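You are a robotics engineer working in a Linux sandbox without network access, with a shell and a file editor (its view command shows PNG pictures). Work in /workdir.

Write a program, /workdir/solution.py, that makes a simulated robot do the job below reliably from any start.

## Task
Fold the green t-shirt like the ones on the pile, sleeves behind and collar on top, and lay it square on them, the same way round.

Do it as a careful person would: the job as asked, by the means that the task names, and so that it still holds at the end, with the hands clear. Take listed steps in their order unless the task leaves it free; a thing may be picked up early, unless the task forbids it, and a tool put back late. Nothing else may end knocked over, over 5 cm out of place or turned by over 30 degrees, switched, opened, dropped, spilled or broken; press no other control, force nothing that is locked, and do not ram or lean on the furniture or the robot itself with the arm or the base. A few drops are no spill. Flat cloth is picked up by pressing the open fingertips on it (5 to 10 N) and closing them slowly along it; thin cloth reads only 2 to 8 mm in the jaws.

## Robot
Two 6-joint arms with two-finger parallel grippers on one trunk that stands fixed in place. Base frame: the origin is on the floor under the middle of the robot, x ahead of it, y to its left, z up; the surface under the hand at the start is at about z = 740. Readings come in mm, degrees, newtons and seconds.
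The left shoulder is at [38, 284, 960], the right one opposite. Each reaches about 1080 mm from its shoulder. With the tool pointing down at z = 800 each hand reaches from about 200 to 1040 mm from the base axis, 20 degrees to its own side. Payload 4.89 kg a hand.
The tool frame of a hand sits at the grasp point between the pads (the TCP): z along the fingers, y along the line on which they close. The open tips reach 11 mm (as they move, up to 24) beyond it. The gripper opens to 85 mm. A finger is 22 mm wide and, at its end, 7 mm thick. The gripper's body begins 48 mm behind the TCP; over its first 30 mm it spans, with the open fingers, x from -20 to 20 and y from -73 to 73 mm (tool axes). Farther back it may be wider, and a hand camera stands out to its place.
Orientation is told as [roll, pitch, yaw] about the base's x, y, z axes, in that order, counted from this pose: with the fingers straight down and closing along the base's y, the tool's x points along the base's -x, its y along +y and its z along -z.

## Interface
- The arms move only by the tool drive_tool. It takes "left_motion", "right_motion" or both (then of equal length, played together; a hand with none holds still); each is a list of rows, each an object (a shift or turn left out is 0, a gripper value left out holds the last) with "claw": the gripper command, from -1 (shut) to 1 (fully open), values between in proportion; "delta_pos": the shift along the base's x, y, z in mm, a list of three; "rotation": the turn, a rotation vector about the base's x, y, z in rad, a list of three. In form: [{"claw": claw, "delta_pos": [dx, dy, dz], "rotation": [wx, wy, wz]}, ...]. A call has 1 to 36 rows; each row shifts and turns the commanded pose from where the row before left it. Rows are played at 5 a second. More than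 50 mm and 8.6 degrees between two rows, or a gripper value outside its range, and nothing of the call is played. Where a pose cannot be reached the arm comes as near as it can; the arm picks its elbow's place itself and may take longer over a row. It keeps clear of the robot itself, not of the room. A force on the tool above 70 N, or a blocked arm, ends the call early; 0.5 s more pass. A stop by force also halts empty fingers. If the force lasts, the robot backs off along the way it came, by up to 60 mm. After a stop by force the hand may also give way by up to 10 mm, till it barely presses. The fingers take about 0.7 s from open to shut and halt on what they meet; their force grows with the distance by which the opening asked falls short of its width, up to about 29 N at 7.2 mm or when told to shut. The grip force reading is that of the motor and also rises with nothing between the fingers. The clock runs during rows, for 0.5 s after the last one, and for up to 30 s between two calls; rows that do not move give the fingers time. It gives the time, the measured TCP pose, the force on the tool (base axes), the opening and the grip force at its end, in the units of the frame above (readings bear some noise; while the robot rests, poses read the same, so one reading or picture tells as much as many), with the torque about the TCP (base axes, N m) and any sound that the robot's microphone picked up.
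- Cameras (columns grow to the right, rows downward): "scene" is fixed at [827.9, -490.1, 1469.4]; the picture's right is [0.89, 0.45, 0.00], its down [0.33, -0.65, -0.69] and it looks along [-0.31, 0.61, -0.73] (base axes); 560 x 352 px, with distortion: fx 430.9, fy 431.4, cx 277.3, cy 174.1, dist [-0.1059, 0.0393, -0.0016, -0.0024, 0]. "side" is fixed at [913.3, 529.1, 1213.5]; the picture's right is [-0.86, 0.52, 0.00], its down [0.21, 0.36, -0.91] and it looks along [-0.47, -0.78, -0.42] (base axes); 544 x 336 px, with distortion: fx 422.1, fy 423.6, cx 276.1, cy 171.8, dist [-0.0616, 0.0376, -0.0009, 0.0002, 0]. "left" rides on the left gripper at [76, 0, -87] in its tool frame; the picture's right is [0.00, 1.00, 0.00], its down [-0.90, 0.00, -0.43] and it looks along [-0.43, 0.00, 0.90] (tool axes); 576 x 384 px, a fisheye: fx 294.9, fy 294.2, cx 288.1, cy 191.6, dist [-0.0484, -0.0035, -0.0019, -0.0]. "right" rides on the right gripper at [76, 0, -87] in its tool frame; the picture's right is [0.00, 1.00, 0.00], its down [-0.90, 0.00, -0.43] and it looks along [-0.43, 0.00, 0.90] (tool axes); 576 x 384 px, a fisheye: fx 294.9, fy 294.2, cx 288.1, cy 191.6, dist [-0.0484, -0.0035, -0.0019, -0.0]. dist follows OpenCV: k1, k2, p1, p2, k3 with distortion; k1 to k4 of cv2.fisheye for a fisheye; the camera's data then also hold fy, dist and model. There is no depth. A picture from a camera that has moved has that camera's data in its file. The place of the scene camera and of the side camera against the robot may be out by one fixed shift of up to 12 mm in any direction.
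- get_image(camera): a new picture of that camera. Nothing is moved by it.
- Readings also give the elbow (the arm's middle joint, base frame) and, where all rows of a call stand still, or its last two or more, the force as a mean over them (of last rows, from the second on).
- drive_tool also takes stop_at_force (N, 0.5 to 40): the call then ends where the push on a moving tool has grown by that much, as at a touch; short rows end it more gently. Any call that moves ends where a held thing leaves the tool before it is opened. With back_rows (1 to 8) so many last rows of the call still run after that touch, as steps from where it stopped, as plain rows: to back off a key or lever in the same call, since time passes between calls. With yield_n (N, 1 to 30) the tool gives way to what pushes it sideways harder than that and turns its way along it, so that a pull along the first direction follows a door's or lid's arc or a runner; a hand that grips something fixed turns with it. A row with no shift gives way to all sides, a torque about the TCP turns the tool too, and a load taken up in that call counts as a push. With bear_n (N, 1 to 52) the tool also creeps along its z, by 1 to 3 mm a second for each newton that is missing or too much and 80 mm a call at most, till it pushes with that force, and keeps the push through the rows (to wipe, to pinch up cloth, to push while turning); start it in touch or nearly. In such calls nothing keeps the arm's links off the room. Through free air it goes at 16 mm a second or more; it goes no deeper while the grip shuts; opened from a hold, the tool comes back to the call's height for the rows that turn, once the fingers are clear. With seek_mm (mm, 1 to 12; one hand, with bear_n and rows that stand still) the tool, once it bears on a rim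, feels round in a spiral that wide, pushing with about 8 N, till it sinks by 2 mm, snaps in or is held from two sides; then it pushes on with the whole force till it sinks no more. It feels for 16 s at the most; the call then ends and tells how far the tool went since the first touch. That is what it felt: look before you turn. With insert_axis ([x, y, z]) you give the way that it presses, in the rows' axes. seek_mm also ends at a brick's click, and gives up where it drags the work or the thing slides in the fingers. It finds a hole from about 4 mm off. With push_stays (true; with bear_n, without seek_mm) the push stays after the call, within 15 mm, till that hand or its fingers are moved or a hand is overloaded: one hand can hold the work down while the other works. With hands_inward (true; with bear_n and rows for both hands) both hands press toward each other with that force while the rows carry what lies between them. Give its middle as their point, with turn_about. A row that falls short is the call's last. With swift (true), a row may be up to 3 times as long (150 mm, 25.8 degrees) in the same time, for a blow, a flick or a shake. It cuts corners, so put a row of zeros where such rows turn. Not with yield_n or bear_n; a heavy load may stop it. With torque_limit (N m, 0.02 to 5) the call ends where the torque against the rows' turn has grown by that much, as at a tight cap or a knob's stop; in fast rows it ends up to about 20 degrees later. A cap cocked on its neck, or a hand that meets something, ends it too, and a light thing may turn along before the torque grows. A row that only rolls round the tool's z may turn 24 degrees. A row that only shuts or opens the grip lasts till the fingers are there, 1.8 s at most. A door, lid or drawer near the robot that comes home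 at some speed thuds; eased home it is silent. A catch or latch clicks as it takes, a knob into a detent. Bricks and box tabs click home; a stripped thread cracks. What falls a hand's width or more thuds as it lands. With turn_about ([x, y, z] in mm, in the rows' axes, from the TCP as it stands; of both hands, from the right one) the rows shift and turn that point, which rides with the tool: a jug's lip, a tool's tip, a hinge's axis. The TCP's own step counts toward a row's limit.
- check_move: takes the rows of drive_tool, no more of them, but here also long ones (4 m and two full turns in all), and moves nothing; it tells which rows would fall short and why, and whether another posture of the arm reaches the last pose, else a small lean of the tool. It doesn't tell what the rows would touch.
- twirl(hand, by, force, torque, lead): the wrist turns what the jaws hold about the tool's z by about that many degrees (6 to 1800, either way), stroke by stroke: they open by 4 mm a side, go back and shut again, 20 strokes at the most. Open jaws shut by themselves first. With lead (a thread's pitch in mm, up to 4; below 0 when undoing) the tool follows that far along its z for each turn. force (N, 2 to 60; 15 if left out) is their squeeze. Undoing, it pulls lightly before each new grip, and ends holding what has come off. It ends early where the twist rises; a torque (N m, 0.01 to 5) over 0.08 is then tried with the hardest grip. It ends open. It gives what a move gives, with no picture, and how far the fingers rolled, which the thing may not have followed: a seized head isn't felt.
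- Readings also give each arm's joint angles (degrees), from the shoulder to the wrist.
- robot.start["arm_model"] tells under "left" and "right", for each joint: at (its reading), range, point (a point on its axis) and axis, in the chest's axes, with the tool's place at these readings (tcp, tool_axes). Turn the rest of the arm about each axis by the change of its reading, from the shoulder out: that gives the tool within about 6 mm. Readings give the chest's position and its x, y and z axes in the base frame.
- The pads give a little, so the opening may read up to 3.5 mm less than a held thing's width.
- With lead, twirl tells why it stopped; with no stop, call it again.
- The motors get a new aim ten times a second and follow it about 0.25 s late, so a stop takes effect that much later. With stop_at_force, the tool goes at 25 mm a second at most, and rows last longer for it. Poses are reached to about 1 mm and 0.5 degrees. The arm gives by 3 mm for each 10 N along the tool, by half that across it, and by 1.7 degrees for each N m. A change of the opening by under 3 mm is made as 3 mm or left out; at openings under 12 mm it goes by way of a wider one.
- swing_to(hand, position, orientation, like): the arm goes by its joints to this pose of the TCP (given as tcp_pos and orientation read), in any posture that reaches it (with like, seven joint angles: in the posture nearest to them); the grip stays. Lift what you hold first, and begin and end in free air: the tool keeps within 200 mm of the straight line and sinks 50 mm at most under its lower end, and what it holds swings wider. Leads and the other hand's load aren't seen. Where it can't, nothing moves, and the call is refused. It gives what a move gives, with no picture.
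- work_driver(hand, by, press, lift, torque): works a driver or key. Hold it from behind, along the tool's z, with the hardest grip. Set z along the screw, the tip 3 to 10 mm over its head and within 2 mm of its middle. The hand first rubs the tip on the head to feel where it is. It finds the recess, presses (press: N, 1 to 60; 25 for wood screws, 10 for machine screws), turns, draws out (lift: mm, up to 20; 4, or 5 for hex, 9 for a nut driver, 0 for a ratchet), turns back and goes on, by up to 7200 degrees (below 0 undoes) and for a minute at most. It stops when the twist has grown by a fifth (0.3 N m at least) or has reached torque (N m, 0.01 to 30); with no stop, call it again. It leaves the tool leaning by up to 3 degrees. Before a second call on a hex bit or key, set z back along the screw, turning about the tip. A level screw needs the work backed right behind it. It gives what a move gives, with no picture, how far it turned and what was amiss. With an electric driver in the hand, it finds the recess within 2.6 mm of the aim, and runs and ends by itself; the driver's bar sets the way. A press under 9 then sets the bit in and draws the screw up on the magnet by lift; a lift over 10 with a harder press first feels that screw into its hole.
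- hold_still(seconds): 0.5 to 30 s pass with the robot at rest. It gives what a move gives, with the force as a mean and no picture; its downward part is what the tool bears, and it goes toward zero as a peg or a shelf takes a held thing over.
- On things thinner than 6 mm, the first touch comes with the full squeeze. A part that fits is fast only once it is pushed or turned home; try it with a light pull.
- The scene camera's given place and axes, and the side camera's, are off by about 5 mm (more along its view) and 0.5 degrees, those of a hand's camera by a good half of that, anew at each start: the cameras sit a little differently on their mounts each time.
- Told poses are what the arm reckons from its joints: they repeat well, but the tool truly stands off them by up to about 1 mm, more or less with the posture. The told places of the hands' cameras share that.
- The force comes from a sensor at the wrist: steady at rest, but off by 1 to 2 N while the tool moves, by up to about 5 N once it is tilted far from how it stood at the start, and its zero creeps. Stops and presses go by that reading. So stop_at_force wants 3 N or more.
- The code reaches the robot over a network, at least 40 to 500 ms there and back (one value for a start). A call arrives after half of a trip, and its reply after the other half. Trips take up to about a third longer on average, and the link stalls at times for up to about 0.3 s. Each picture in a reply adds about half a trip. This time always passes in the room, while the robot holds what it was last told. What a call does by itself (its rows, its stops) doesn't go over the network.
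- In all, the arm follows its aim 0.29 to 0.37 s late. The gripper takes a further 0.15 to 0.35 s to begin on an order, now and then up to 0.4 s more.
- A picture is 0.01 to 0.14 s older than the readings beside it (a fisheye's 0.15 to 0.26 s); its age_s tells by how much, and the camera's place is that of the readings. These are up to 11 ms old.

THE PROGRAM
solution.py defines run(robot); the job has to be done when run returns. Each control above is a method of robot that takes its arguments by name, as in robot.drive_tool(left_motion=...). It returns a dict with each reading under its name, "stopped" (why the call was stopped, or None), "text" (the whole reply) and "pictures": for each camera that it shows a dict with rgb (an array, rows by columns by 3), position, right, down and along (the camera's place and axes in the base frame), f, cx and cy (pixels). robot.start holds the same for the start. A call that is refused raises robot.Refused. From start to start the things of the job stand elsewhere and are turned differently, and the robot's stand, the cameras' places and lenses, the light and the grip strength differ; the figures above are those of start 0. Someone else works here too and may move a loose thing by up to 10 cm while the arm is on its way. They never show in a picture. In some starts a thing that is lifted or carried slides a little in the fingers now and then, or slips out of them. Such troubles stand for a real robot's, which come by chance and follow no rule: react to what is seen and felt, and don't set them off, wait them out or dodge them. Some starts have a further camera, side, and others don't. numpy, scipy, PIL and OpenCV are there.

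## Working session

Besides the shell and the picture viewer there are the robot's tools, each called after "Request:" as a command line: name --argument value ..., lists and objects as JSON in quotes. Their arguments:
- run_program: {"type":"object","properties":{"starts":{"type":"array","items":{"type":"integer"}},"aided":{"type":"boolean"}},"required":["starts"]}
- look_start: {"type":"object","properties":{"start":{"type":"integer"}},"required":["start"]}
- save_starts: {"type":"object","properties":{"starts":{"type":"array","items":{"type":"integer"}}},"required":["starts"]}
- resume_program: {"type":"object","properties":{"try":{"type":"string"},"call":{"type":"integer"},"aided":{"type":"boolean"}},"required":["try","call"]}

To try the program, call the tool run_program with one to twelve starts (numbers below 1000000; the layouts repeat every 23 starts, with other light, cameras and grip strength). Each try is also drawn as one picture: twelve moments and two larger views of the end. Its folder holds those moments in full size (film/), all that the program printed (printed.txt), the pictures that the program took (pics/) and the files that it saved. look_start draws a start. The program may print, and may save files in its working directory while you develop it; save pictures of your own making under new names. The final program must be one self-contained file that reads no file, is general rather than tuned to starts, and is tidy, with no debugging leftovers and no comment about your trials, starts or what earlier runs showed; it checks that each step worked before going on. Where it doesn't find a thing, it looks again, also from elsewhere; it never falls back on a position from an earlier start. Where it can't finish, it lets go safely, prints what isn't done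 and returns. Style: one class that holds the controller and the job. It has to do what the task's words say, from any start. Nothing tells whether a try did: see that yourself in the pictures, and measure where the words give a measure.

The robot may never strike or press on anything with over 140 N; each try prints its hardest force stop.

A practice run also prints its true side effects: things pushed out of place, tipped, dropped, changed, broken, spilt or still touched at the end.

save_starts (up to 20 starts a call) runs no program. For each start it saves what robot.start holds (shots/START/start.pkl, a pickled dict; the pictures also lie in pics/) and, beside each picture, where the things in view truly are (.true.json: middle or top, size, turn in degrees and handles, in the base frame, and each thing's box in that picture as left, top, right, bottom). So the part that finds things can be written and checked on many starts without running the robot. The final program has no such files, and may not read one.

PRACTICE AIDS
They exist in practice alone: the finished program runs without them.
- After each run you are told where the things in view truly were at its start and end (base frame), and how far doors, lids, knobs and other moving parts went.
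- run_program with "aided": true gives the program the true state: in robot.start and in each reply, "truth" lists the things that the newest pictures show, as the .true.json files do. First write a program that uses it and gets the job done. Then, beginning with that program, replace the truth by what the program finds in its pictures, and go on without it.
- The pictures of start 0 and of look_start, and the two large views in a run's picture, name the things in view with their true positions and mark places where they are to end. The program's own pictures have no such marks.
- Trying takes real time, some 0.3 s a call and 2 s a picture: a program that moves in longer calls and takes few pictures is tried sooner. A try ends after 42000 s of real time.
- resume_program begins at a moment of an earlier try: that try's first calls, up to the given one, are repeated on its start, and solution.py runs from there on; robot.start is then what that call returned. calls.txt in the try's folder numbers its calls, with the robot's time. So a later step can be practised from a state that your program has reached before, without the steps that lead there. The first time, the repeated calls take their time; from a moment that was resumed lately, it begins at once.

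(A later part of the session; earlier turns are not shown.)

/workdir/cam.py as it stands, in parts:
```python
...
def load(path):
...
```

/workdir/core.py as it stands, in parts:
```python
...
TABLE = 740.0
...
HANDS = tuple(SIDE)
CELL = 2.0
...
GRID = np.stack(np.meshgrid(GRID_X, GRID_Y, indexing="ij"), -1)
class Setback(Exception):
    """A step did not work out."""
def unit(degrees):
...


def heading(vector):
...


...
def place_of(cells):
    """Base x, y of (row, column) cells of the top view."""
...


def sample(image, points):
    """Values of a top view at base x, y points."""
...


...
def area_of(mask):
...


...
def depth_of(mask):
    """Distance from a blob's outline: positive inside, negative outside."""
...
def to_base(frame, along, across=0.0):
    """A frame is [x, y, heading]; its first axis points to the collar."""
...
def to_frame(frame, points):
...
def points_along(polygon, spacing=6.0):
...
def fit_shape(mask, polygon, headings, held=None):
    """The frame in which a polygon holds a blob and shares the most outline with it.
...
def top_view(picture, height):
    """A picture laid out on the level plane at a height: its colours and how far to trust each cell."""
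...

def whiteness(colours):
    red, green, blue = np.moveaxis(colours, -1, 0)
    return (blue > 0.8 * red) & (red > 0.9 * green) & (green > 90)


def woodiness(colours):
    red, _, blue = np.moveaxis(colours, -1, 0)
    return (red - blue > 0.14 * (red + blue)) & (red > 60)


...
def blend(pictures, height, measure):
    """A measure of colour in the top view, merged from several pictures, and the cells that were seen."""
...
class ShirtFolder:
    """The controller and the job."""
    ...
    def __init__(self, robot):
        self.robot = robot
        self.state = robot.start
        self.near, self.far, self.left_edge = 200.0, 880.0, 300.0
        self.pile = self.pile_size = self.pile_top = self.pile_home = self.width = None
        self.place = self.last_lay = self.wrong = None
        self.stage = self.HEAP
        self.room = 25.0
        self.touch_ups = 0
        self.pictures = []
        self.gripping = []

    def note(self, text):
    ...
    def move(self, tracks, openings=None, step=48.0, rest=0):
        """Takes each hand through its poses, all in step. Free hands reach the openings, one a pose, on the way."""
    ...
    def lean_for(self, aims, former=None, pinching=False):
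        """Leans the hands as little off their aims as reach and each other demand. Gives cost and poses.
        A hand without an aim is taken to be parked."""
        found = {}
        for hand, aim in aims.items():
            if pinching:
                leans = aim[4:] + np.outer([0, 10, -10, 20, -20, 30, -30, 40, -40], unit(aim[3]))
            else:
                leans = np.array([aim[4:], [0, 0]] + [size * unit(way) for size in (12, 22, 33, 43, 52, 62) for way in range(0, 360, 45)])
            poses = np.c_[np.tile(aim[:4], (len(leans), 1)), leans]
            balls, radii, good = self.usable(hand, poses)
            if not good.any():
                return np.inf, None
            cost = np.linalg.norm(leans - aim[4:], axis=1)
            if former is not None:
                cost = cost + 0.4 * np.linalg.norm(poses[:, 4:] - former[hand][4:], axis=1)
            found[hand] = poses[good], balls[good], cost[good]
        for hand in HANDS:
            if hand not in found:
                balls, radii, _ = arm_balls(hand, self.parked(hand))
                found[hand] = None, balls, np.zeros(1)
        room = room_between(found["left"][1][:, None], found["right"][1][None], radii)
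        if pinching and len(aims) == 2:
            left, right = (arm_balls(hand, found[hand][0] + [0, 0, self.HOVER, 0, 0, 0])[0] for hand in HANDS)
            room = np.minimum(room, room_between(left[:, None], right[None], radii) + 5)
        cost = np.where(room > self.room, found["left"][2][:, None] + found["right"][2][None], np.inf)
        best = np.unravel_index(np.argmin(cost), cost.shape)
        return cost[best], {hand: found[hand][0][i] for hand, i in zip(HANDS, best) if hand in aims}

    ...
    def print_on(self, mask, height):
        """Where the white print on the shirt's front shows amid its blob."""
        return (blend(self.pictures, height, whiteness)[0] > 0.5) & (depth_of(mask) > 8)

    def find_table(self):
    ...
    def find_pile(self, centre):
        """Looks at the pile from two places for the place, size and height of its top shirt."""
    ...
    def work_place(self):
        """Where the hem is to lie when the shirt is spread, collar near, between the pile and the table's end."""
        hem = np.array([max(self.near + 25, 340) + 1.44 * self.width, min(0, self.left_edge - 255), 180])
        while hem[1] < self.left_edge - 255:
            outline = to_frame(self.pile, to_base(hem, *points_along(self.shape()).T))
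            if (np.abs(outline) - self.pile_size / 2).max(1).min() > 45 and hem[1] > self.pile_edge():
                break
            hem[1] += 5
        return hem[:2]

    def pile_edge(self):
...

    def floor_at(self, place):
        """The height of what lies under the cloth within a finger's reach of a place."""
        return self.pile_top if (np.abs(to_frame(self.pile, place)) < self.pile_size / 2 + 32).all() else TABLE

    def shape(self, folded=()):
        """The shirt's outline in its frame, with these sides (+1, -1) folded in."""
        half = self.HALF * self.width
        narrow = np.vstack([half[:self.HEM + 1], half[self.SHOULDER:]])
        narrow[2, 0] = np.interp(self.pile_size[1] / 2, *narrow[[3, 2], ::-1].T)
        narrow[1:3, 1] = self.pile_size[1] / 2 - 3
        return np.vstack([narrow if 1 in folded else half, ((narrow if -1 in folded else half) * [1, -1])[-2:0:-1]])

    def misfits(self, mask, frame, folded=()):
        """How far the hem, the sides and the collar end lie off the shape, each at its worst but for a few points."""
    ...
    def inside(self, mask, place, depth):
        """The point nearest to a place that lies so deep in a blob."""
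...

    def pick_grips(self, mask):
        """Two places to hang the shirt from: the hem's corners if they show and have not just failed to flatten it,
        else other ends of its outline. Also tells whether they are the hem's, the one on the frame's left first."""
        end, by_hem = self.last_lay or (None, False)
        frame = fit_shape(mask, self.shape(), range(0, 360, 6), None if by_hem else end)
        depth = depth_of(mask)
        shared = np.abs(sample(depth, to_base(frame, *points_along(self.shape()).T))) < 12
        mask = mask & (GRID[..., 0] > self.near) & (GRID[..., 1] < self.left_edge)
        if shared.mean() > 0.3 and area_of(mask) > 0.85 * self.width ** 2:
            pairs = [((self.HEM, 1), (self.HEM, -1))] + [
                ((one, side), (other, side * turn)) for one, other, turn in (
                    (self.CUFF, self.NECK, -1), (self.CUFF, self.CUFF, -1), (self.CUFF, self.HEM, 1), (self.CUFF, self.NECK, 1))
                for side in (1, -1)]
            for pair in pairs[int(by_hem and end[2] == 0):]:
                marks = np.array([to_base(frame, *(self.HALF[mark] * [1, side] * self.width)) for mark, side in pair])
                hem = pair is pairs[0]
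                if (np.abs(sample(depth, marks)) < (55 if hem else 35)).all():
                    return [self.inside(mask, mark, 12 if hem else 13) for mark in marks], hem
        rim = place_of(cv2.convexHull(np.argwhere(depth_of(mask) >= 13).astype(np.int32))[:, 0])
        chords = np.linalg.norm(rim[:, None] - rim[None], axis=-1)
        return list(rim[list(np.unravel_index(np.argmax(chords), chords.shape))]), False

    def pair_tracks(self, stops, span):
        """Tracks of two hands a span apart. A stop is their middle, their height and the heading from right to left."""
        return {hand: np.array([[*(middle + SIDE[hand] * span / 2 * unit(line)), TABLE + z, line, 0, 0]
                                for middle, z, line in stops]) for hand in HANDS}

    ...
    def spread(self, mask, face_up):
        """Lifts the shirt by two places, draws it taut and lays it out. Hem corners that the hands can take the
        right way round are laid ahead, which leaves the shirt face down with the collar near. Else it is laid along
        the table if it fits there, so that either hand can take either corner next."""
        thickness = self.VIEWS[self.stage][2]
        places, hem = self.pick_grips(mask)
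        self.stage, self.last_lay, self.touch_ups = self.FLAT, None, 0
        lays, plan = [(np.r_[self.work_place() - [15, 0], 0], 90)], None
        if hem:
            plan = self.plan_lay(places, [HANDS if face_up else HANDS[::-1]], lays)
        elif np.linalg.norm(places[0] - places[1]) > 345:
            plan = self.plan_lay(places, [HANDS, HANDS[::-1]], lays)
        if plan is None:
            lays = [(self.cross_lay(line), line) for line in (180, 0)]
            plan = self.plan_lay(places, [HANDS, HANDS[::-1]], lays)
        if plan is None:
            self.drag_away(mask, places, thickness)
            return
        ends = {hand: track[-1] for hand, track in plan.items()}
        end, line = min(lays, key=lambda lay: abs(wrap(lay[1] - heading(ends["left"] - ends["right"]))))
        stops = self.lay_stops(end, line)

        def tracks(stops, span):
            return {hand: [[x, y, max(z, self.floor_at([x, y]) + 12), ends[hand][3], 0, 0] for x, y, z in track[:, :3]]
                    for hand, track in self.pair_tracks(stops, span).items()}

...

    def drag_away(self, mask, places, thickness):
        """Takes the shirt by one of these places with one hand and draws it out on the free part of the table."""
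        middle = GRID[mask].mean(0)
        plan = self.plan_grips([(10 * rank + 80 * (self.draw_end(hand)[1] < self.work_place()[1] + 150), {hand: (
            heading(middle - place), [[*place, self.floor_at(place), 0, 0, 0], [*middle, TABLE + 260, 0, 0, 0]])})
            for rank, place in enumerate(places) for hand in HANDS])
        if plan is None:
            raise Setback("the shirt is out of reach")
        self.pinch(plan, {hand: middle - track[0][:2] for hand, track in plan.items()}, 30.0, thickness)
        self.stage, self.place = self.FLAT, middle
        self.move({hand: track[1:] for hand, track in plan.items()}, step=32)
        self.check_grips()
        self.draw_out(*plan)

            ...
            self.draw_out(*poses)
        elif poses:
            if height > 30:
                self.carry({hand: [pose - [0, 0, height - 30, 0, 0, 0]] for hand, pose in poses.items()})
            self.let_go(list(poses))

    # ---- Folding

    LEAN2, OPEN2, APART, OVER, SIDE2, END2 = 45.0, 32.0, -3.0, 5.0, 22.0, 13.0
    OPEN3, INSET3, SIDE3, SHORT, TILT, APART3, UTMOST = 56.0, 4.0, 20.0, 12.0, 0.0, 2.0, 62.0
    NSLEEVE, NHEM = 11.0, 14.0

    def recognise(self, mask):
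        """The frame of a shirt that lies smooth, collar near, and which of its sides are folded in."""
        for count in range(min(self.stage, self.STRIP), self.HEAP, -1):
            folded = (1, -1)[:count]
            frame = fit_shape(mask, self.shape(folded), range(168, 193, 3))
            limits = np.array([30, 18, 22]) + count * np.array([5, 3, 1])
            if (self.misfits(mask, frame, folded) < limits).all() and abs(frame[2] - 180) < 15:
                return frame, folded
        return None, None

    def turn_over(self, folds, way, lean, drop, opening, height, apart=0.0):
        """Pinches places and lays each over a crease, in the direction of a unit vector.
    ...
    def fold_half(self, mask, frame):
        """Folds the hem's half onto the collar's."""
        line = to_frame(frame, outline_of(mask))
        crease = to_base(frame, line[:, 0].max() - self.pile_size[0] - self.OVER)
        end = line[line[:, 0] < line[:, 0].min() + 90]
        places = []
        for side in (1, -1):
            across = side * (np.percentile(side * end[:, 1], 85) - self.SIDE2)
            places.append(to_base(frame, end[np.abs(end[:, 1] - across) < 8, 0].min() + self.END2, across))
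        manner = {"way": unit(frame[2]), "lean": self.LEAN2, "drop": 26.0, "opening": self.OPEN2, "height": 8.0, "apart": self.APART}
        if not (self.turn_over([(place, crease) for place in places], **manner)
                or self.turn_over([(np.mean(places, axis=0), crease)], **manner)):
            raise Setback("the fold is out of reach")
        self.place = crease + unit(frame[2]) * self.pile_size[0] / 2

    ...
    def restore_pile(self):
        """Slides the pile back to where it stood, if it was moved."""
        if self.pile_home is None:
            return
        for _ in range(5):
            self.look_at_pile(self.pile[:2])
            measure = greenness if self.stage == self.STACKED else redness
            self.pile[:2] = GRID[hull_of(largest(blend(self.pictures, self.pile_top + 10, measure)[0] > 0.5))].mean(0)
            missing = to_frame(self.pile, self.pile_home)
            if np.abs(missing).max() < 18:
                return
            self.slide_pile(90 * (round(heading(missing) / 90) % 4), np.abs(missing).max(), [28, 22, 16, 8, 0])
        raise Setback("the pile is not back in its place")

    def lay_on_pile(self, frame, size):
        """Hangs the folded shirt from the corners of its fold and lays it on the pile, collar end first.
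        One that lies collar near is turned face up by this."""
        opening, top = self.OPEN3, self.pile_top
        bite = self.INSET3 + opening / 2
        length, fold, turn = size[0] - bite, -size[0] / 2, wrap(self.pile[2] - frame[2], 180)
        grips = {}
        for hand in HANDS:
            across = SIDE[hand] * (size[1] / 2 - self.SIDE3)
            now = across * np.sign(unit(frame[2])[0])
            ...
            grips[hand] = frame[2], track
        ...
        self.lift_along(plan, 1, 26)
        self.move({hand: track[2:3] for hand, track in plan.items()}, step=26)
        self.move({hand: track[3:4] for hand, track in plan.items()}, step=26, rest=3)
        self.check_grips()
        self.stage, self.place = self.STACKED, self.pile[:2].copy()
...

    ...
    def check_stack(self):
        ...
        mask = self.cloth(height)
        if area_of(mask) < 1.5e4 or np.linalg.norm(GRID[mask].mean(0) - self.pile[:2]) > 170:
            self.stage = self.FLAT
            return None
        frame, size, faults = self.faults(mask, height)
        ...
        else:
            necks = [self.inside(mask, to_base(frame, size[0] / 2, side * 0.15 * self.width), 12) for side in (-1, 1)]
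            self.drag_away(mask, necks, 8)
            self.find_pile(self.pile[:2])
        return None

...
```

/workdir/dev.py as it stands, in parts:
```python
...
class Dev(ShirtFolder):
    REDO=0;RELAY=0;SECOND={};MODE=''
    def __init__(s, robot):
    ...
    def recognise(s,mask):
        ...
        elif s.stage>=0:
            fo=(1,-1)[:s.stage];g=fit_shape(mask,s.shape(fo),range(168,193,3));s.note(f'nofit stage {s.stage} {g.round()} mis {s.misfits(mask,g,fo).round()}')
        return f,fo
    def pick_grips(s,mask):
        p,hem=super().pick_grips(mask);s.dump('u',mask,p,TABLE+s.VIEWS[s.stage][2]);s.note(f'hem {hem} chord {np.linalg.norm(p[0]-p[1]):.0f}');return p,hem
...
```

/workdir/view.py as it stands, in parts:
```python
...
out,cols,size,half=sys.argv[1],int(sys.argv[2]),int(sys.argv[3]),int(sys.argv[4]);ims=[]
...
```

```bash
cd /workdir
python3 - <<'E'
import re,glob
for s in (161,162,163,164,165,166,169,170,171,173,178,181):
    L=open(f'runs/012_start{s}/log.txt').read().split('\n')
    v=re.search(r"VAR (.*)",L[0]).group(1);v=eval(v);cur=v
    out='';on=0
    for l in L:
        if 'drag away' in l: cur=v['SECOND']
        if '] packet' in l: out=f"{s} T{cur['TILT']} in{cur['INSET3']} ap{cur['APART3']} pk {l.split('] [')[-1][:-1]} ";on=1
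        elif on and 'pinched' in l: out+='|'+'/'.join(re.findall(r'[lr] ([\d.]+) z',l))+' z'+'/'.join(re.findall(r'z(\d+)',l))+'|'
        elif on and 'gaps' in l: m=re.search(r'l ([\d.]+) r ([\d.]+) z \d+ pull (\S+)',l);out+=' %s/%s'%m.groups()[:2];p=m.group(3)
        elif on and 'final' in l: print(out,'p'+p,re.sub(r' +',' ',l.split('final ')[1].split('|')[0]));on=0
E
python3 t5.py 'runs/012*/v*done.npz' | cut -c5-; grep -A30 -m1 Traceback runs/012_start164/tb.txt | grep -A1 File | tail -8
```

```text
161 T0 in4 ap2 pk 229. 180. |6.1/7.5 z749/748| 3.2/6.7 3.2/6.7 3.2/6.7 3.2/7.2 p-0.5 off [4. 2.] turn -0.2 size [246. 199.] faults [0.58 0.02 0.85 0.52 0.67 1.03 0.73 0. ] 
162 T12 in4 ap2 pk 237. 176. |5.9/7.2 z748/748| 4.9/6.8 4.9/6.8 4.9/6.8 4.9/7.2 p0.6 off [-7. -9.] turn -1.9 size [226. 178.] faults [0.52 0.19 0.3 0.3 0.42 0.21 0.12 0. ] 
163 T12 in10 ap2 pk 227. 177. |7.1/7.6 z746/747| 6.9/7.1 6.9/7.1 6.9/6.9 6.4/6.9 p-0.4 off [-4. -4.] turn -0.7 size [229. 180.] faults [0.29 0.07 0.26 0.4 0.56 0.57 0.23 0. ] 
163 T0 in10 ap2 pk 235. 186. |4.8/7.6 z747/748| 4.3/7.1 4.3/7.1 4.1/7.1 3.6/7.1 p-0.3 off [-2. -8.] turn -2.3 size [232. 189.] faults [0.37 0.23 0.16 0.33 0.52 0.31 0.45 0. ] 
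165 T12 in4 ap-3 pk 228. 170. |8.3/7.0 z747/748| 7.7/7.0 7.7/7.0 7.7/6.7 7.7/7.0 p-0.7 off [-11. 1.] turn -1.1 size [222. 173.] faults [0.55 0.11 0.49 0.45 0.45 0.23 0.26 0. ] 
165 T0 in4 ap2 pk 225. 188. |7.0/7.7 z749/749| 6.7/6.4 6.7/6.4 6.4/6.4 6.7/6.4 p0.4 off [-3. -3.] turn -0.2 size [229. 195.] faults [0.3 0.02 0.4 0.46 0.57 0.67 0.13 0. ] 
166 T12 in4 ap2 pk 228. 179. |6.8/6.4 z748/749| 6.4/6.4 6.4/6.4 6.4/6.4 6.8/6.8 p0.6 off [-14. -3.] turn -1.6 size [223. 179.] faults [0.62 0.16 0.24 0.3 0.43 0.44 0.09 0. ] 
166 T0 in4 ap2 pk 227. 181. |4.4/6.8 z749/749| 4.0/6.8 4.0/6.8 3.6/6.8 3.6/6.8 p-0.1 off [-4. -6.] turn -2.8 size [226. 183.] faults [0.28 0.28 0.05 0.37 0.48 0.35 0.16 0. ] 
169 T12 in10 ap2 pk 228. 181. |6.8/7.2 z746/747| 6.4/6.8 6.4/6.8 6.4/6.8 6.4/6.8 p3.5 off [-13. -6.] turn 0.4 size [221. 175.] faults [0.61 0.04 0.4 0.28 0.4 0.5 0.29 0. ] 
169 T12 in10 ap2 pk 221. 175. |7.6/8.8 z788/787| 7.2/8.4 7.2/8.4 7.2/8.4 7.2/8.4 p0.6 off [-6. -8.] turn -3.4 size [221. 179.] faults [0.46 0.34 0.24 0.29 0.35 0.39 0.3 0. ] 
170 T0 in10 ap2 pk 229. 179. |7.2/7.2 z749/747| 6.0/7.2 6.0/7.2 6.0/7.2 6.0/7.2 p-0.1 off [-2. 1.] turn -3.9 size [224. 186.] faults [0.13 0.39 0.11 0.33 0.49 0.39 0.27 0. ] 
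171 T12 in4 ap-3 pk 232. 177. |7.2/7.2 z747/746| 6.8/6.8 6.8/6.8 6.4/6.8 6.4/6.8 p-0.4 off [ 0. -8.] turn -0.9 size [227. 174.] faults [0.51 0.09 0.42 0.35 0.43 0.21 0.28 0. ] 
171 T12 in4 ap-3 pk 227. 174. |7.2/6.8 z788/787| 7.2/6.8 7.2/6.8 7.2/6.8 6.8/6.8 p-0.5 off [-2. -6.] turn -0.5 size [233. 175.] faults [0.44 0.05 0.4 0.39 0.49 0.49 0.48 0. ] 
171 T0 in10 ap2 pk 236. 189. |7.2/6.8 z748/747| 6.8/6.4 6.8/6.4 6.4/6.4 7.2/6.4 p0.7 off [ 4. -6.] turn 0.8 size [235. 187.] faults [0.29 0.08 0.29 0.34 0.51 0.45 0.18 0. ] 
173 T12 in4 ap2 pk 232. 177. |7.3/6.8 z746/747| 6.8/6.5 6.8/6.5 6.8/6.5 6.8/6.5 p1.0 off [-8. -1.] turn 2.2 size [227. 181.] faults [0.37 0.22 0.18 0.37 0.44 0.63 0.21 0. ] 
173 T12 in4 ap-3 pk 225. 186. |7.5/7.5 z748/748| 6.8/6.8 6.8/6.8 6.8/6.8 6.8/7.3 p-0.6 off [-9. -3.] turn 1.3 size [223. 184.] faults [0.46 0.13 0.18 0.39 0.56 0.17 0.26 0. ] 
178 T12 in10 ap2 pk 227. 185. |6.4/7.2 z747/748| 6.0/6.8 6.0/6.8 6.0/6.8 6.0/6.8 p0.1 off [-8. 2.] turn 5.1 size [234. 184.] faults [0.47 0.51 0.37 0.41 0.51 0.57 0.19 0. ] 
178 T0 in4 ap2 pk 228. 175. |6.8/6.8 z748/748| 6.8/6.8 6.8/6.8 6.4/6.8 6.8/6.8 p-0.4 off [-9. 4.] turn 4.1 size [225. 170.] faults [0.46 0.41 0.55 0.23 0.4 0.53 0.19 0. ] 
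181 T0 in4 ap2 pk 235. 182. |4.9/7.6 z748/748| 4.3/6.8 4.3/6.8 4.3/6.8 4.3/6.8 p0.9 off [ 0. -13.] turn -2.3 size [232. 177.] faults [0.68 0.23 0.34 0.32 0.51 0.72 2. 0. ] 
181 T12 in10 ap2 pk 233. 169. |7.6/7.6 z747/747| 7.3/7.3 7.3/7.3 7.3/7.3 7.3/7.6 p0.9 off [ 3. -4.] turn -4.0 size [226. 173.] faults [0.39 0.4 0.49 0.33 0.43 0.32 2. 0. ] 
161/v09 cor -113,-86,794 -99,82,799 102,-106,791 105,91,790 top 821 hem 57,119,754 32,-51,793 neck 113,-38,783
162/v07 cor -117,-85,810 -112,77,793 84,-99,783 101,61,789 top 823 hem 66,33,787 40,-45,800 neck 98,-15,783
162/v08 cor -116,-84,810 -112,77,792 81,-74,787 102,59,789 top 830 hem 66,33,787 18,-36,788 neck 86,-16,783
163/v07 cor -104,-87,789 -113,70,802 95,-104,788 89,79,790 top 814 hem 74,46,788 62,-49,797 neck 99,-8,783
163/v17 cor -112,-94,807 -100,84,803 112,-78,790 109,75,791 top 824 hem 64,5,791 21,-69,797 neck 105,-25,783
165/v07 cor -112,-79,809 -115,76,797 91,-81,794 91,74,787 top 822 hem 55,43,786 37,-35,787 neck 93,5,783
165/v29 cor -109,-92,800 -104,92,809 92,-93,782 82,101,788 top 817 hem 69,45,790 52,-78,785 neck 102,23,783
166/v07 cor -120,-88,799 -118,78,803 81,-97,786 86,76,784 top 818 hem 56,37,786 42,-38,789 neck 94,1,783
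166/v16 cor -116,-84,805 -103,82,799 87,-106,783 97,84,786 top 820 hem 41,14,788 39,-55,802 neck 100,-9,783
169/v07 cor -123,-84,796 -114,77,806 95,-71,792 74,88,791 top 815 hem 60,33,803 46,-57,791 neck 88,-4,783
169/v08 cor -122,-79,795 -103,81,800 88,-93,792 95,72,790 top 814 hem 70,13,806 64,-61,788 neck 95,-15,785
169/v09 cor -123,-78,793 -103,81,801 84,-81,788 95,70,791 top 816 hem 70,12,805 49,-53,786 neck 94,-17,784
170/v07 cor -109,-78,811 -108,79,802 82,-100,784 101,89,790 top 821 hem 60,56,795 56,-54,793 neck 105,-9,783
170/v08 cor -109,-78,811 -104,83,810 77,-90,783 101,86,790 top 821 hem 59,57,795 43,-50,787 neck 96,-9,783
171/v07 cor -106,-86,797 -108,67,795 107,-98,788 96,79,789 top 821 hem 44,43,793 54,-59,792 neck 111,-4,783
171/v08 cor -111,-79,808 -110,69,800 103,-91,786 91,86,782 top 822 hem 42,33,791 40,-71,796 neck 110,4,783
171/v16 cor -101,-96,794 -111,64,797 114,-89,780 94,83,792 top 819 hem 51,53,788 52,-66,786 neck 123,-14,774
173/v07 cor -112,-87,799 -116,72,807 95,-83,786 75,98,796 top 815 hem 72,36,794 62,-44,790 neck 96,10,783
173/v20 cor -115,-89,808 -118,73,798 89,-88,788 85,78,789 top 827 hem 61,50,794 57,-46,797 neck 93,1,783
178/v07 cor -117,-87,801 -120,71,799 94,-86,789 68,103,780 top 819 hem 60,28,802 53,-37,793 neck 100,9,783
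178/v30 cor -108,-87,804 -116,72,804 89,-80,784 87,99,790 top 818 hem 48,24,789 49,-30,794 neck 90,12,783
181/v07 cor -106,-87,793 -108,77,792 114,-81,793 115,69,787 top 818 hem 54,-78,786 45,23,786 neck 119,-6,779
181/v15 cor -107,-79,800 -97,82,792 100,-91,781 116,60,787 top 821 hem 62,46,797 57,-44,801 neck 114,-13,782
--
  File "solution.py", line 1068, in advance
    loose = self.loose_end(mask, frame) if folded == (1, -1) else None
--
  File "solution.py", line 894, in loose_end
    line = to_frame(frame, outline_of(mask))
  File "solution.py", line 93, in to_frame
    return (points - frame[:2]) @ np.c_[unit(frame[2]), unit(frame[2] + 90)]
```

```bash
cd /workdir; python3 view.py tmp/a.png 8 235 170 $(ls runs/012_start*/v*done.npz)
```

```text
(no output)
```

View /workdir/tmp/a.png

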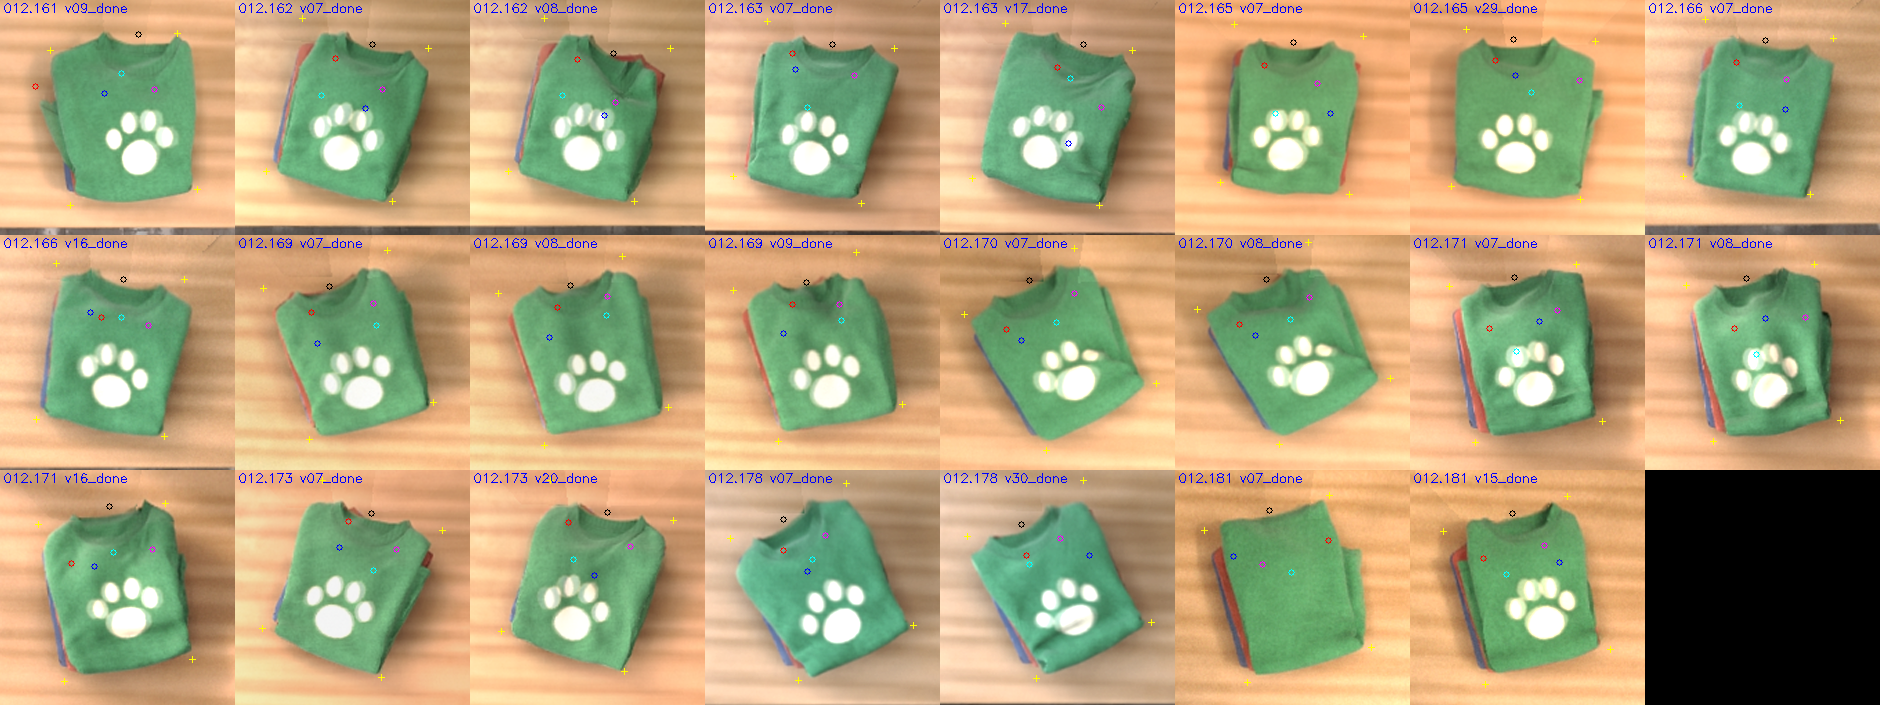

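```bash
cd /workdir
python3 view.py tmp/a.png 10 190 290 $(ls runs/012_start161/v*_u.npz | head -24 | tail -20) $(ls runs/012_start165/v*_u.npz | tail -n +3 | head -10) $(ls runs/012_start178/v*_u.npz | tail -n +3 | head -10); for s in 161 165 178; do grep -E "\] hem |\] lay |drag away" runs/012_start$s/log.txt | sed -E 's/^\[[^]]*\] //; s/hem True chord /H/; s/hem False chord /n/; s/lay \(array\(\[.*, +0\. *\]\).*/>A/; s/lay \(array.*/>X/; s/lay None.*//; s/drag away/ D/' | tr '\n' ' ' | sed 's/ >/>/g'; echo; done
```

```text
n238>X H274>A n278>X H282>A  D n396>A n454>A n454>A n442>A n454>A n444>A n446>A n446>A n446>A n444>A n444>A n444>A n446>A n440>A n444>A n450>A n450>A n458>A n460>A n464>A n454>A n460>A n198>X n250>X n332>X n262>X H259>A 
n233>X H273>A  D n352>A n390>A n390>A n396>A n426>A n438>A n430>A n438>A n420>A n444>A n456>A n452>A n462>A n469>A n453>A n270>X H281>A 
n238>X H288>A  D n218 n211 n201>X n236>X n305>X n332>X n344>X n356>A n411>A n450>A n450>A n456>A n452>A n458>A n456>A n456>A n273>X H269>A 
```

View /workdir/tmp/a.png

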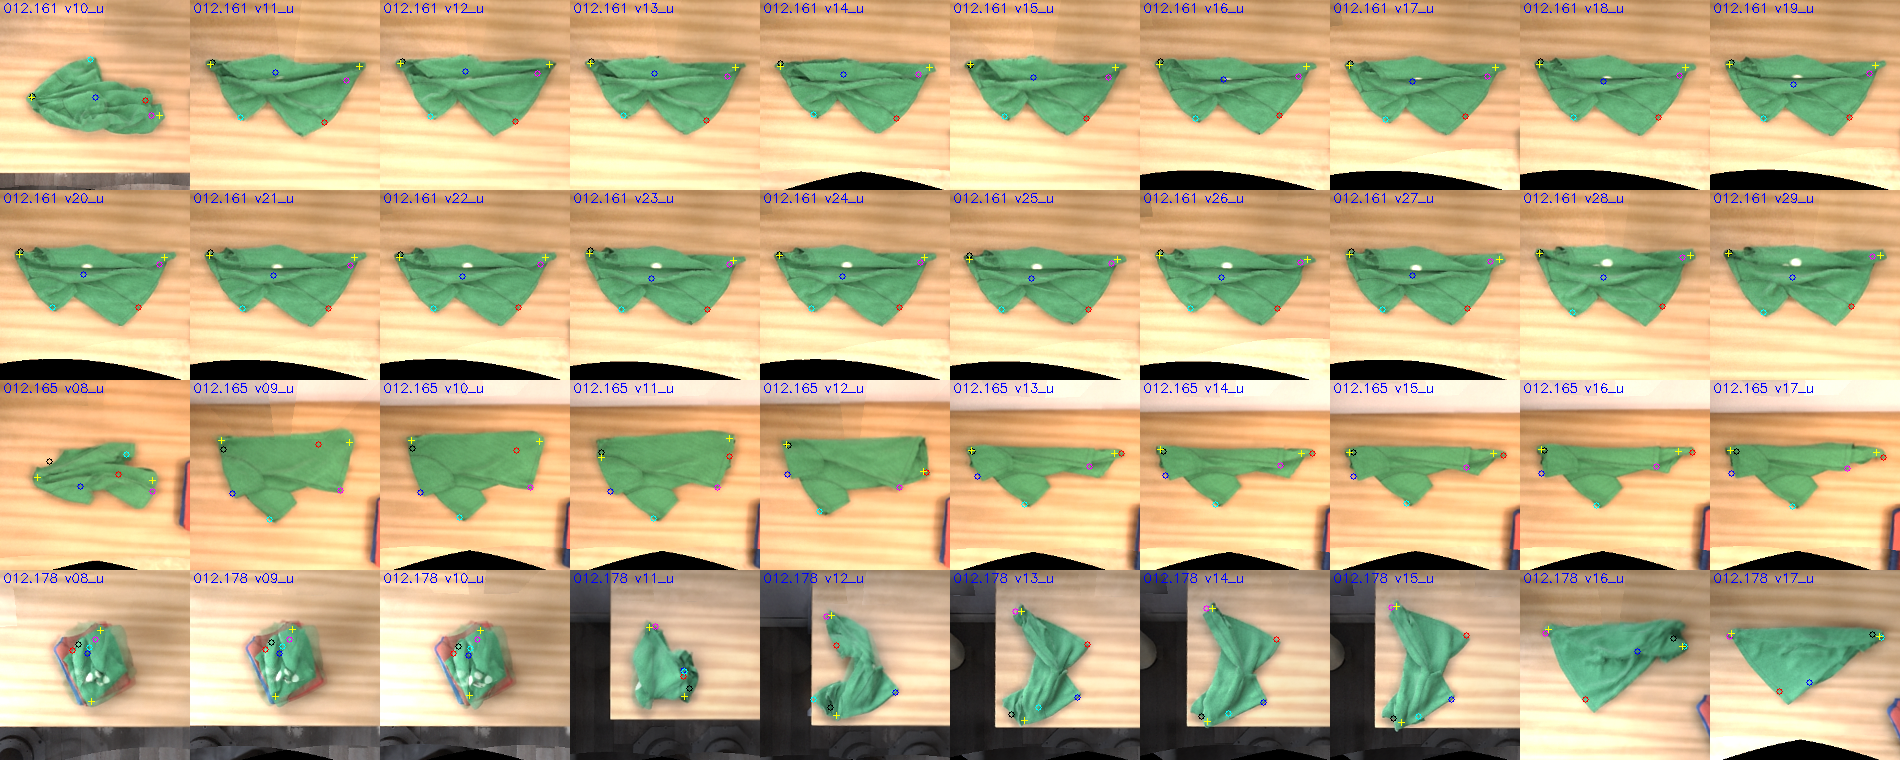

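```bash
cd /workdir; python3 - <<'E'
import glob,numpy as np,core as C
seen=set();rows=[]
for F in sorted(glob.glob('runs/0*/v*done.npz'))[::-1]:
    k=F.split('/')[1]
    if k in seen: continue
    seen.add(k);d=np.load(F);m=C.depth_of(d['mask']);im=d['im'].astype(float);p=im[m>12];c=np.median(p,0);w=p[p[:,0]>np.percentile(p[:,0],96)].mean(0);o=np.median(im[(m<-25)&(m>-60)],0)
    if w[0]>1.4*c[0]: rows.append(np.r_[w/c,w[1]/w[0],w[2]/w[0],o/c,o[1]/o[0],o[2]/o[0],c])
    if '181' in k: print(c,w,o)
R=np.array(rows);np.set_printoptions(precision=2,suppress=True,linewidth=150);print(len(R),'print/cloth rgb, g/r b/r | wood/cloth, g/r b/r | cloth');print(np.percentile(R,[0,10,50,90,100],axis=0))
E
grep -B4 -m1 "70 N" runs/012_start173/log.txt | cut -c1-230; grep -B12 "70 N" runs/012_start173/tb.txt | grep -A1 "File" | grep -v "^--" | tail -4; grep -E "plan" runs/012_start164/log.txt | tail -1 | cut -c1-200;  grep -E "fit " runs/012_start164/log.txt | head -5; grep -h -B1 "came up empty" runs/012_start16[29]/log.txt | cut -c1-100; grep -h -A1 "drag away" runs/012_start*/log.txt | grep plan | cut -c1-100 | head -3; grep -B3 -A1 "setback" runs/012_start181/log.txt | cut -c1-260
```

```text
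[ 73. 120.  75.] [242.00438596 232.85087719 194.47368421] [174. 131.  89.]
45 print/cloth rgb, g/r b/r | wood/cloth, g/r b/r | cloth
[[  1.61   1.25   1.4    0.81   0.6    1.91   0.9    0.92   0.71   0.49  41.    77.    51.  ]
 [  2.55   1.53   2.07   0.95   0.8    2.1    1.     1.07   0.76   0.54  58.8  104.4   74.4 ]
 [  3.08   1.79   2.33   0.99   0.93   2.31   1.08   1.15   0.79   0.59  75.   131.    91.  ]
 [  3.62   2.     2.6    1.01   0.99   2.48   1.13   1.22   0.82   0.64  99.6  163.   114.  ]
 [  3.9    2.1    2.67   1.5    1.07   2.85   1.31   1.49   0.85   0.7  110.   171.   122.  ]]
[268s w6333] view 8 u area 39 top 814.0 open 0.28
[268s w6333] hem False chord 250
[268s w6333] plan {'left': [[590, -314, 783, 12, -29, -6], [516, -118, 1111, 3, -8, 8], [492, 242, 751, 0, 0, 0]], 'right': [[834, -260, 783, 12, 0, 0], [740, -105, 1111, 3, 0, 0], [788, 242, 751, 0, -22, 0]]}
[280s w6612] let go r 0.0 {'rise': 40}
[290s w7427] setback: a move ended early (stopped in row 11 (right hand): the force on the tool passed its limit at 70 N (the readings are from after the stop); the commanded pose is now the measured one)
  File "solution.py", line 631, in pinch
    self.drive({hand: [{"delta_pos": [0, 0, -0.1]}] * (3 if on_table else 8)
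  File "solution.py", line 319, in drive
    raise Setback(f"a move ended early ({self.state['stopped']})")
[139s w3572] plan {'left': [[970, 223, 740, -88, -1, 20], [712, 212, 878, -88, -29, -1], [589, 207, 766, -88, -45, -2]]}
[95s w2577] fit [976. 215. 180.] mis [ 6.  5. 12.]
[117s w3125] fit [977. 223. 182.] mis [ 5.  3. 11.]
[139s w3572] fit [975. 224. 182.] mis [8. 3. 9.]
[174s w4255] nofit stage 3 [972. 208. 180.] mis [178.  91.   7.]
[186s w4300] nofit stage 3 [973. 207. 180.] mis [179.  93.   7.]
[207s w5228] let go r 0.0 {'rise': 40}
[212s w5335] setback: a pinch came up empty
--
[284s w6755] let go r 0.0 {'rise': 40}
[290s w7081] setback: a pinch came up empty
[260s w5721] plan {'right': [[710, -450, 784, 74, 0, 0], [616, -423, 1000, 74, 0, 0], [616, -423, 10
[179s w4749] plan {'right': [[650, -392, 785, 48, 0, 0], [568, -317, 1000, 48, 0, 0], [568, -317, 10
[233s w5171] plan {'right': [[712, -492, 784, 51, 0, 0], [625, -422, 1000, 51, 0, 0], [625, -422, 10
[15s w60] hem False chord 233
[15s w64] plan {'left': [[584, 518, 740, 104, 0, 0], [618, 352, 1111, 26, 0, 0], [642, 568, 751, 0, 0, 0]], 'right': [[642, 292, 740, 104, 2, -10], [431, 260, 1111, 26, 8, -8], [348, 568, 751, 0, 0, -33]]}
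[32s w331] pinched l 4.1 z742 r 6.5 z743
[49s w1012] setback: a hand did not get where it was sent
[50s w1057] let go l 4.1 r 5.9 
--
[140s w3295] fold 3 of 3
[140s w3295] plan {'right': [[781, 288, 740, 93, 2, -40], [534, 276, 873, 93, -8, -8], [418, 269, 766, 93, -45, -3]], 'left': [[773, 400, 740, -87, 0, 0], [528, 382, 872, -87, -29, -2], [413, 375, 766, -87, -16, 16]]}
[152s w3446] pinched r 5.1 z751 l 4.9 z744
[157s w3657] setback: a move ended early (stopped in row 3 (left hand): the arm was blocked (arm near the other arm); the commanded pose is now the measured one)
[158s w3730] gaps l 4.3 r 4.3 z 772 pull -0.2
```

```bash
cd /workdir; python3 - <<'E'
s=open('core.py').read()
def rep(a,b):
    global s
    assert s.count(a)==1,a
    s=s.replace(a,b)
def cut(a,b,new):
    global s
    i=s.index(a);j=s.index(b,i);s=s[:i]+new+s[j:]
# print, relative to the cloth's own colour
cut("def whiteness(colours):","def woodiness",'''def whiteness(colours, cloth):
    red, green, blue = np.moveaxis(colours, -1, 0)
    return (green > 1.3 * cloth[1]) & (blue > 1.6 * cloth[2]) & (red > 1.8 * cloth[0]) & (green > 0.89 * red)


''')
rep('''        return (blend(self.pictures, height, whiteness)[0] > 0.5) & (depth_of(mask) > 8)
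''','''        inner = depth_of(mask) > 8
        views = [top_view(picture, height) for picture in self.pictures]
        cloth = np.median(np.vstack([colours[inner & (trust > 0)] for colours, trust in views]), axis=0)
        return (blend(self.pictures, height, lambda colours: whiteness(colours, cloth))[0] > 0.5) & inner
''')
rep("[0, 10, -10, 20, -20, 30, -30, 40, -40]","[0, 10, -10, 20, -20, 30, -30, 40, -40, 48, -48]")
rep("max(self.near + 25, 340) + 1.44 * self.width","max(self.near + 10, 340) + 1.44 * self.width")
rep("        self.touch_ups = 0\n        self.pictures = []","        self.touch_ups = 0\n        self.chance = np.random.default_rng(0)\n        self.pictures = []")
cut("    def floor_at(self, place):","    def shape(self",'''    def off_pile(self, places):
        """How far places lie outside the pile's outline; negative on it."""
        return (np.abs(to_frame(self.pile, places)) - self.pile_size / 2).max(-1)

    def floor_at(self, place):
        """The height of what lies under the cloth within a finger's reach of a place."""
        return self.pile_top if self.off_pile(place) < 32 else TABLE

''')
rep('''            outline = to_frame(self.pile, to_base(hem, *points_along(self.shape()).T))
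            if (np.abs(outline) - self.pile_size / 2).max(1).min() > 45 and hem[1] > self.pile_edge():
''','''            if self.off_pile(to_base(hem, *points_along(self.shape()).T)).min() > 45 and hem[1] > self.pile_edge():
''')
rep('''        mask = mask & (GRID[..., 0] > self.near) & (GRID[..., 1] < self.left_edge)
''','''        mask = self.on_free_table(mask)
''')
rep('''    def pick_grips(self, mask):
''','''    def on_free_table(self, mask):
        return mask & (GRID[..., 0] > self.near) & (GRID[..., 1] < self.left_edge) & (self.off_pile(GRID) > 24)

    def pick_grips(self, mask):
''')
cut("        rim = place_of(cv2.convexHull(","    def pair_tracks",'''        rim = cv2.convexHull(np.argwhere(depth_of(mask) >= 13).astype(np.int32))
        if end is not None:
            pairs = [pair for pair in itertools.combinations(place_of(cv2.approxPolyDP(rim, 16 / CELL, True)[:, 0]), 2)
                     if to_frame(end, np.array(pair))[:, 0].min() < -70 and np.linalg.norm(pair[0] - pair[1]) > 170]
            if pairs:
                return list(min(pairs, key=lambda pair: abs(np.linalg.norm(pair[0] - pair[1]) - 0.92 * self.width) / 2
                                + np.abs(sample(depth, np.linspace(*pair)) - 13).mean() + 35 * self.chance.random())), False
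        return list(max(itertools.combinations(place_of(rim[:, 0]), 2), key=lambda pair: np.linalg.norm(pair[0] - pair[1]))), False

''')
rep('''        """Two places to hang the shirt from: the hem's corners if they show and have not just failed to flatten it,
        else other ends of its outline. Also tells whether they are the hem's, the one on the frame's left first."""
''','''        """Two places to hang the shirt from: the hem's corners if they show and have not just failed to flatten it;
        else the ends of an edge that was not held last; on a heap, its two farthest ends.
        Also tells whether they are the hem's, the one on the frame's left first."""
''')
rep('''        thickness = self.VIEWS[self.stage][2]
        places, hem = self.pick_grips(mask)
''','''        thickness = self.VIEWS[self.stage][2]
        if area_of(self.on_free_table(mask)) < 0.5 * area_of(mask) and self.off_pile(GRID[mask]).min() < -40:
            self.take_off(mask)
            return
        places, hem = self.pick_grips(mask)
''')
rep('''            self.drag_away(mask, places, thickness)
            return''','''            self.drag_away(mask, [(place, heading(self.place - place)) for place in places], 30.0, thickness)
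            return''')
rep('''    def drag_away(self, mask, places, thickness):
        """Takes the shirt by one of these places with one hand and draws it out on the free part of the table."""
''','''    def take_off(self, mask):
        """Takes the shirt off the pile by its top layer, near the collar's end."""
        top = mask & (self.off_pile(GRID) < 0)
        place = self.inside(top, to_base(self.pile, self.pile_size[0] / 2), min(34, depth_of(top).max()))
        self.drag_away(mask, [(place, self.pile[2] + turn) for turn in (90, 0)], 42.0, 12)
        self.find_pile(self.pile[:2])

    def drag_away(self, mask, grips, opening, thickness):
        """Takes the shirt with one hand by one of these grips, each a place and a closing heading,
        and draws it out on the free part of the table."""
''')
rep('''            heading(middle - place), [[*place, self.floor_at(place), 0, 0, 0], [*middle, TABLE + 260, 0, 0, 0]])})
            for rank, place in enumerate(places) for hand in HANDS])''','''            closing, [[*place, self.floor_at(place), 0, 0, 0], [*middle, TABLE + 260, 0, 0, 0]])})
            for rank, (place, closing) in enumerate(grips) for hand in HANDS])''')
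rep("for hand, track in plan.items()}, 30.0, thickness)\n        self.stage, self.place = self.FLAT, middle","for hand, track in plan.items()}, opening, thickness)\n        self.stage, self.place = self.FLAT, middle")
rep('''            necks = [self.inside(mask, to_base(frame, size[0] / 2, side * 0.15 * self.width), 12) for side in (-1, 1)]
            self.drag_away(mask, necks, 8)
            self.find_pile(self.pile[:2])
''','''            self.take_off(mask)
''')
rep("        if area_of(mask) < 1.5e4 or np.linalg.norm(GRID[mask].mean(0) - self.pile[:2]) > 170:\n            self.stage = self.FLAT\n","        if area_of(mask & (self.off_pile(GRID) < 0)) < 1e4:\n            self.stage = self.FLAT\n            self.find_pile(self.pile[:2])\n")
cut("        places = []\n        for side in (1, -1):\n            across = side * (np.percentile","        self.place = crease + unit",'''        across = [side * (np.percentile(side * end[:, 1], 85) - 22) for side in (1, -1)]
        corners = to_base(frame, np.array([end[np.abs(end[:, 1] - at) < 8, 0].min() for at in across]), np.array(across))
        way = unit(frame[2])
        if not any(self.turn_over([(corner + inset * way, crease) for corner in corners], way,
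                                  lean=45.0, drop=26.0, opening=32.0, height=8.0, apart=-3.0) for inset in (13, 28, 45)):
            self.stage = self.HEAP
            raise Setback("the fold is out of reach")
''')
rep("self.pile_size[0] - self.OVER)","self.pile_size[0] - 5)")
cut("    LEAN2, OPEN2, APART","    def recognise",'''    OPEN3, INSET3, SIDE3, SHORT, TILT, APART3, UTMOST = 56.0, 5.0, 23.0, 7.0, 12.0, 0.0, 62.0
    NSLEEVE, NHEM = 7.0, 10.0

''')
rep("narrow[1:3, 1] = self.pile_size[1] / 2 - 3","narrow[1:3, 1] = self.pile_size[1] / 2")
rep("        for _ in range(5):\n            self.look_at_pile","        for extra in range(5, 30, 5):\n            self.look_at_pile")
rep("if np.abs(missing).max() < 18:","if np.abs(missing).max() < 20:")
rep("np.abs(missing).max(), [28, 22, 16, 8, 0])","np.abs(missing).max() + extra, [28, 22, 16, 8, 0])")
rep('''        self.move({hand: track[2:3] for hand, track in plan.items()}, step=26)
        self.move({hand: track[3:4] for hand, track in plan.items()}, step=26, rest=3)
''','''        self.move({hand: track[2:4] for hand, track in plan.items()}, step=26, rest=3)
''')
open('core.py','w').write(s)
d=open('dev.py').read()
d=d.replace("fo=(1,-1)[:s.stage];g=fit_shape(mask,s.shape(fo),range(168,193,3));s.note(f'nofit stage {s.stage} {g.round()} mis {s.misfits(mask,g,fo).round()}')","k=(1,-1)[:s.stage];g=fit_shape(mask,s.shape(k),range(168,193,3));s.note(f'nofit stage {s.stage} {g.round()} mis {s.misfits(mask,g,k).round()}')")
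d=d.replace("        return f,fo\n","        if f is not None and s.stacks and s.STOPFLAT: s.LAST_STEP=0;raise Setback('STOPFLAT')\n        return f,fo\n")
d=d.replace("REDO=0;RELAY=0;","STOPFLAT=0;REDO=0;RELAY=0;")
open('dev.py','w').write(d)
E
cat > t6.py <<'E'
import glob,sys,re,numpy as np,cv2,core as C
# offline: new pick_grips on looping dumps, and the print test on all dumps
class R: start={'t':0}
def make(d):
    f=C.ShirtFolder(R);f.near,f.far,f.left_edge=d['table'];p=d['pile'];f.pile,f.pile_size,f.pile_top=p[:3],p[3:5],p[5];f.width=1.39*p[3];return f
if sys.argv[1]=='print':
    out=[]
    for F in sorted(glob.glob('runs/01[12]*/v*.npz')+glob.glob('runs/009*/v*.npz')):
        d=np.load(F);inner=C.depth_of(d['mask'])>8;im=d['im'].astype('f4');a=C.area_of(C.whiteness(im,np.median(im[inner],0))&inner);out.append((F.split('_')[-1][:-4],a,F))
    for tag in('flat','side','strip','packet','done'):
        v=sorted((a,F[5:]) for t,a,F in out if t==tag);print(tag,len(v),v[:3] if tag=='done' else v[-3:])
else:
    for k,(s,n) in enumerate([(161,11),(161,20),(161,29),(165,9),(165,11),(165,13),(165,17),(178,12),(178,14),(178,17),(163,9),(163,10),(166,10),(171,10),(173,12),(173,14)]):
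        F=glob.glob(f'runs/012_start{s}/v{n:02d}_*.npz')[0];d=dict(np.load(F));f=make(d);L=open(f'runs/012_start{s}/log.txt').read();L=L[:L.index(f'view {n} ')]
        m=re.findall(r'lay \(array\(\[(.*?)\]\), (\w+)\)',L)[-1];f.last_lay=np.array(eval(m[0])),m[1]=='True';f.chance=np.random.default_rng(k)
        d['pts'],hem=f.pick_grips(d['mask']);np.savez(f'tmp/pk/{k:02d}_{s}{"H"*hem}.npz',**d)
E
mkdir -p tmp/pk; rm -f tmp/pk/*; python3 t6.py print; python3 t6.py pick; python3 view.py tmp/a.png 8 190 290 tmp/pk/*.npz
```

```text
flat 32 [(252.0, '011_start138/v03_flat.npz'), (316.0, '012_start164/v03_flat.npz'), (4172.0, '012_start181/v03_flat.npz')]
side 53 [(152.0, '009_start98/v04_side.npz'), (512.0, '009_start91/v05_side.npz'), (620.0, '012_start181/v04_side.npz')]
strip 32 [(24.0, '011_start138/v05_strip.npz'), (64.0, '011_start149/v05_strip.npz'), (284.0, '012_start164/v05_strip.npz')]
packet 40 [(4572.0, '009_start76/v06_packet.npz'), (4708.0, '009_start77/v06_packet.npz'), (4876.0, '009_start91/v06_packet.npz')]
done 43 [(0.0, '012_start181/v07_done.npz'), (2060.0, '009_start91/v07_done.npz'), (2904.0, '009_start79/v07_done.npz')]
```

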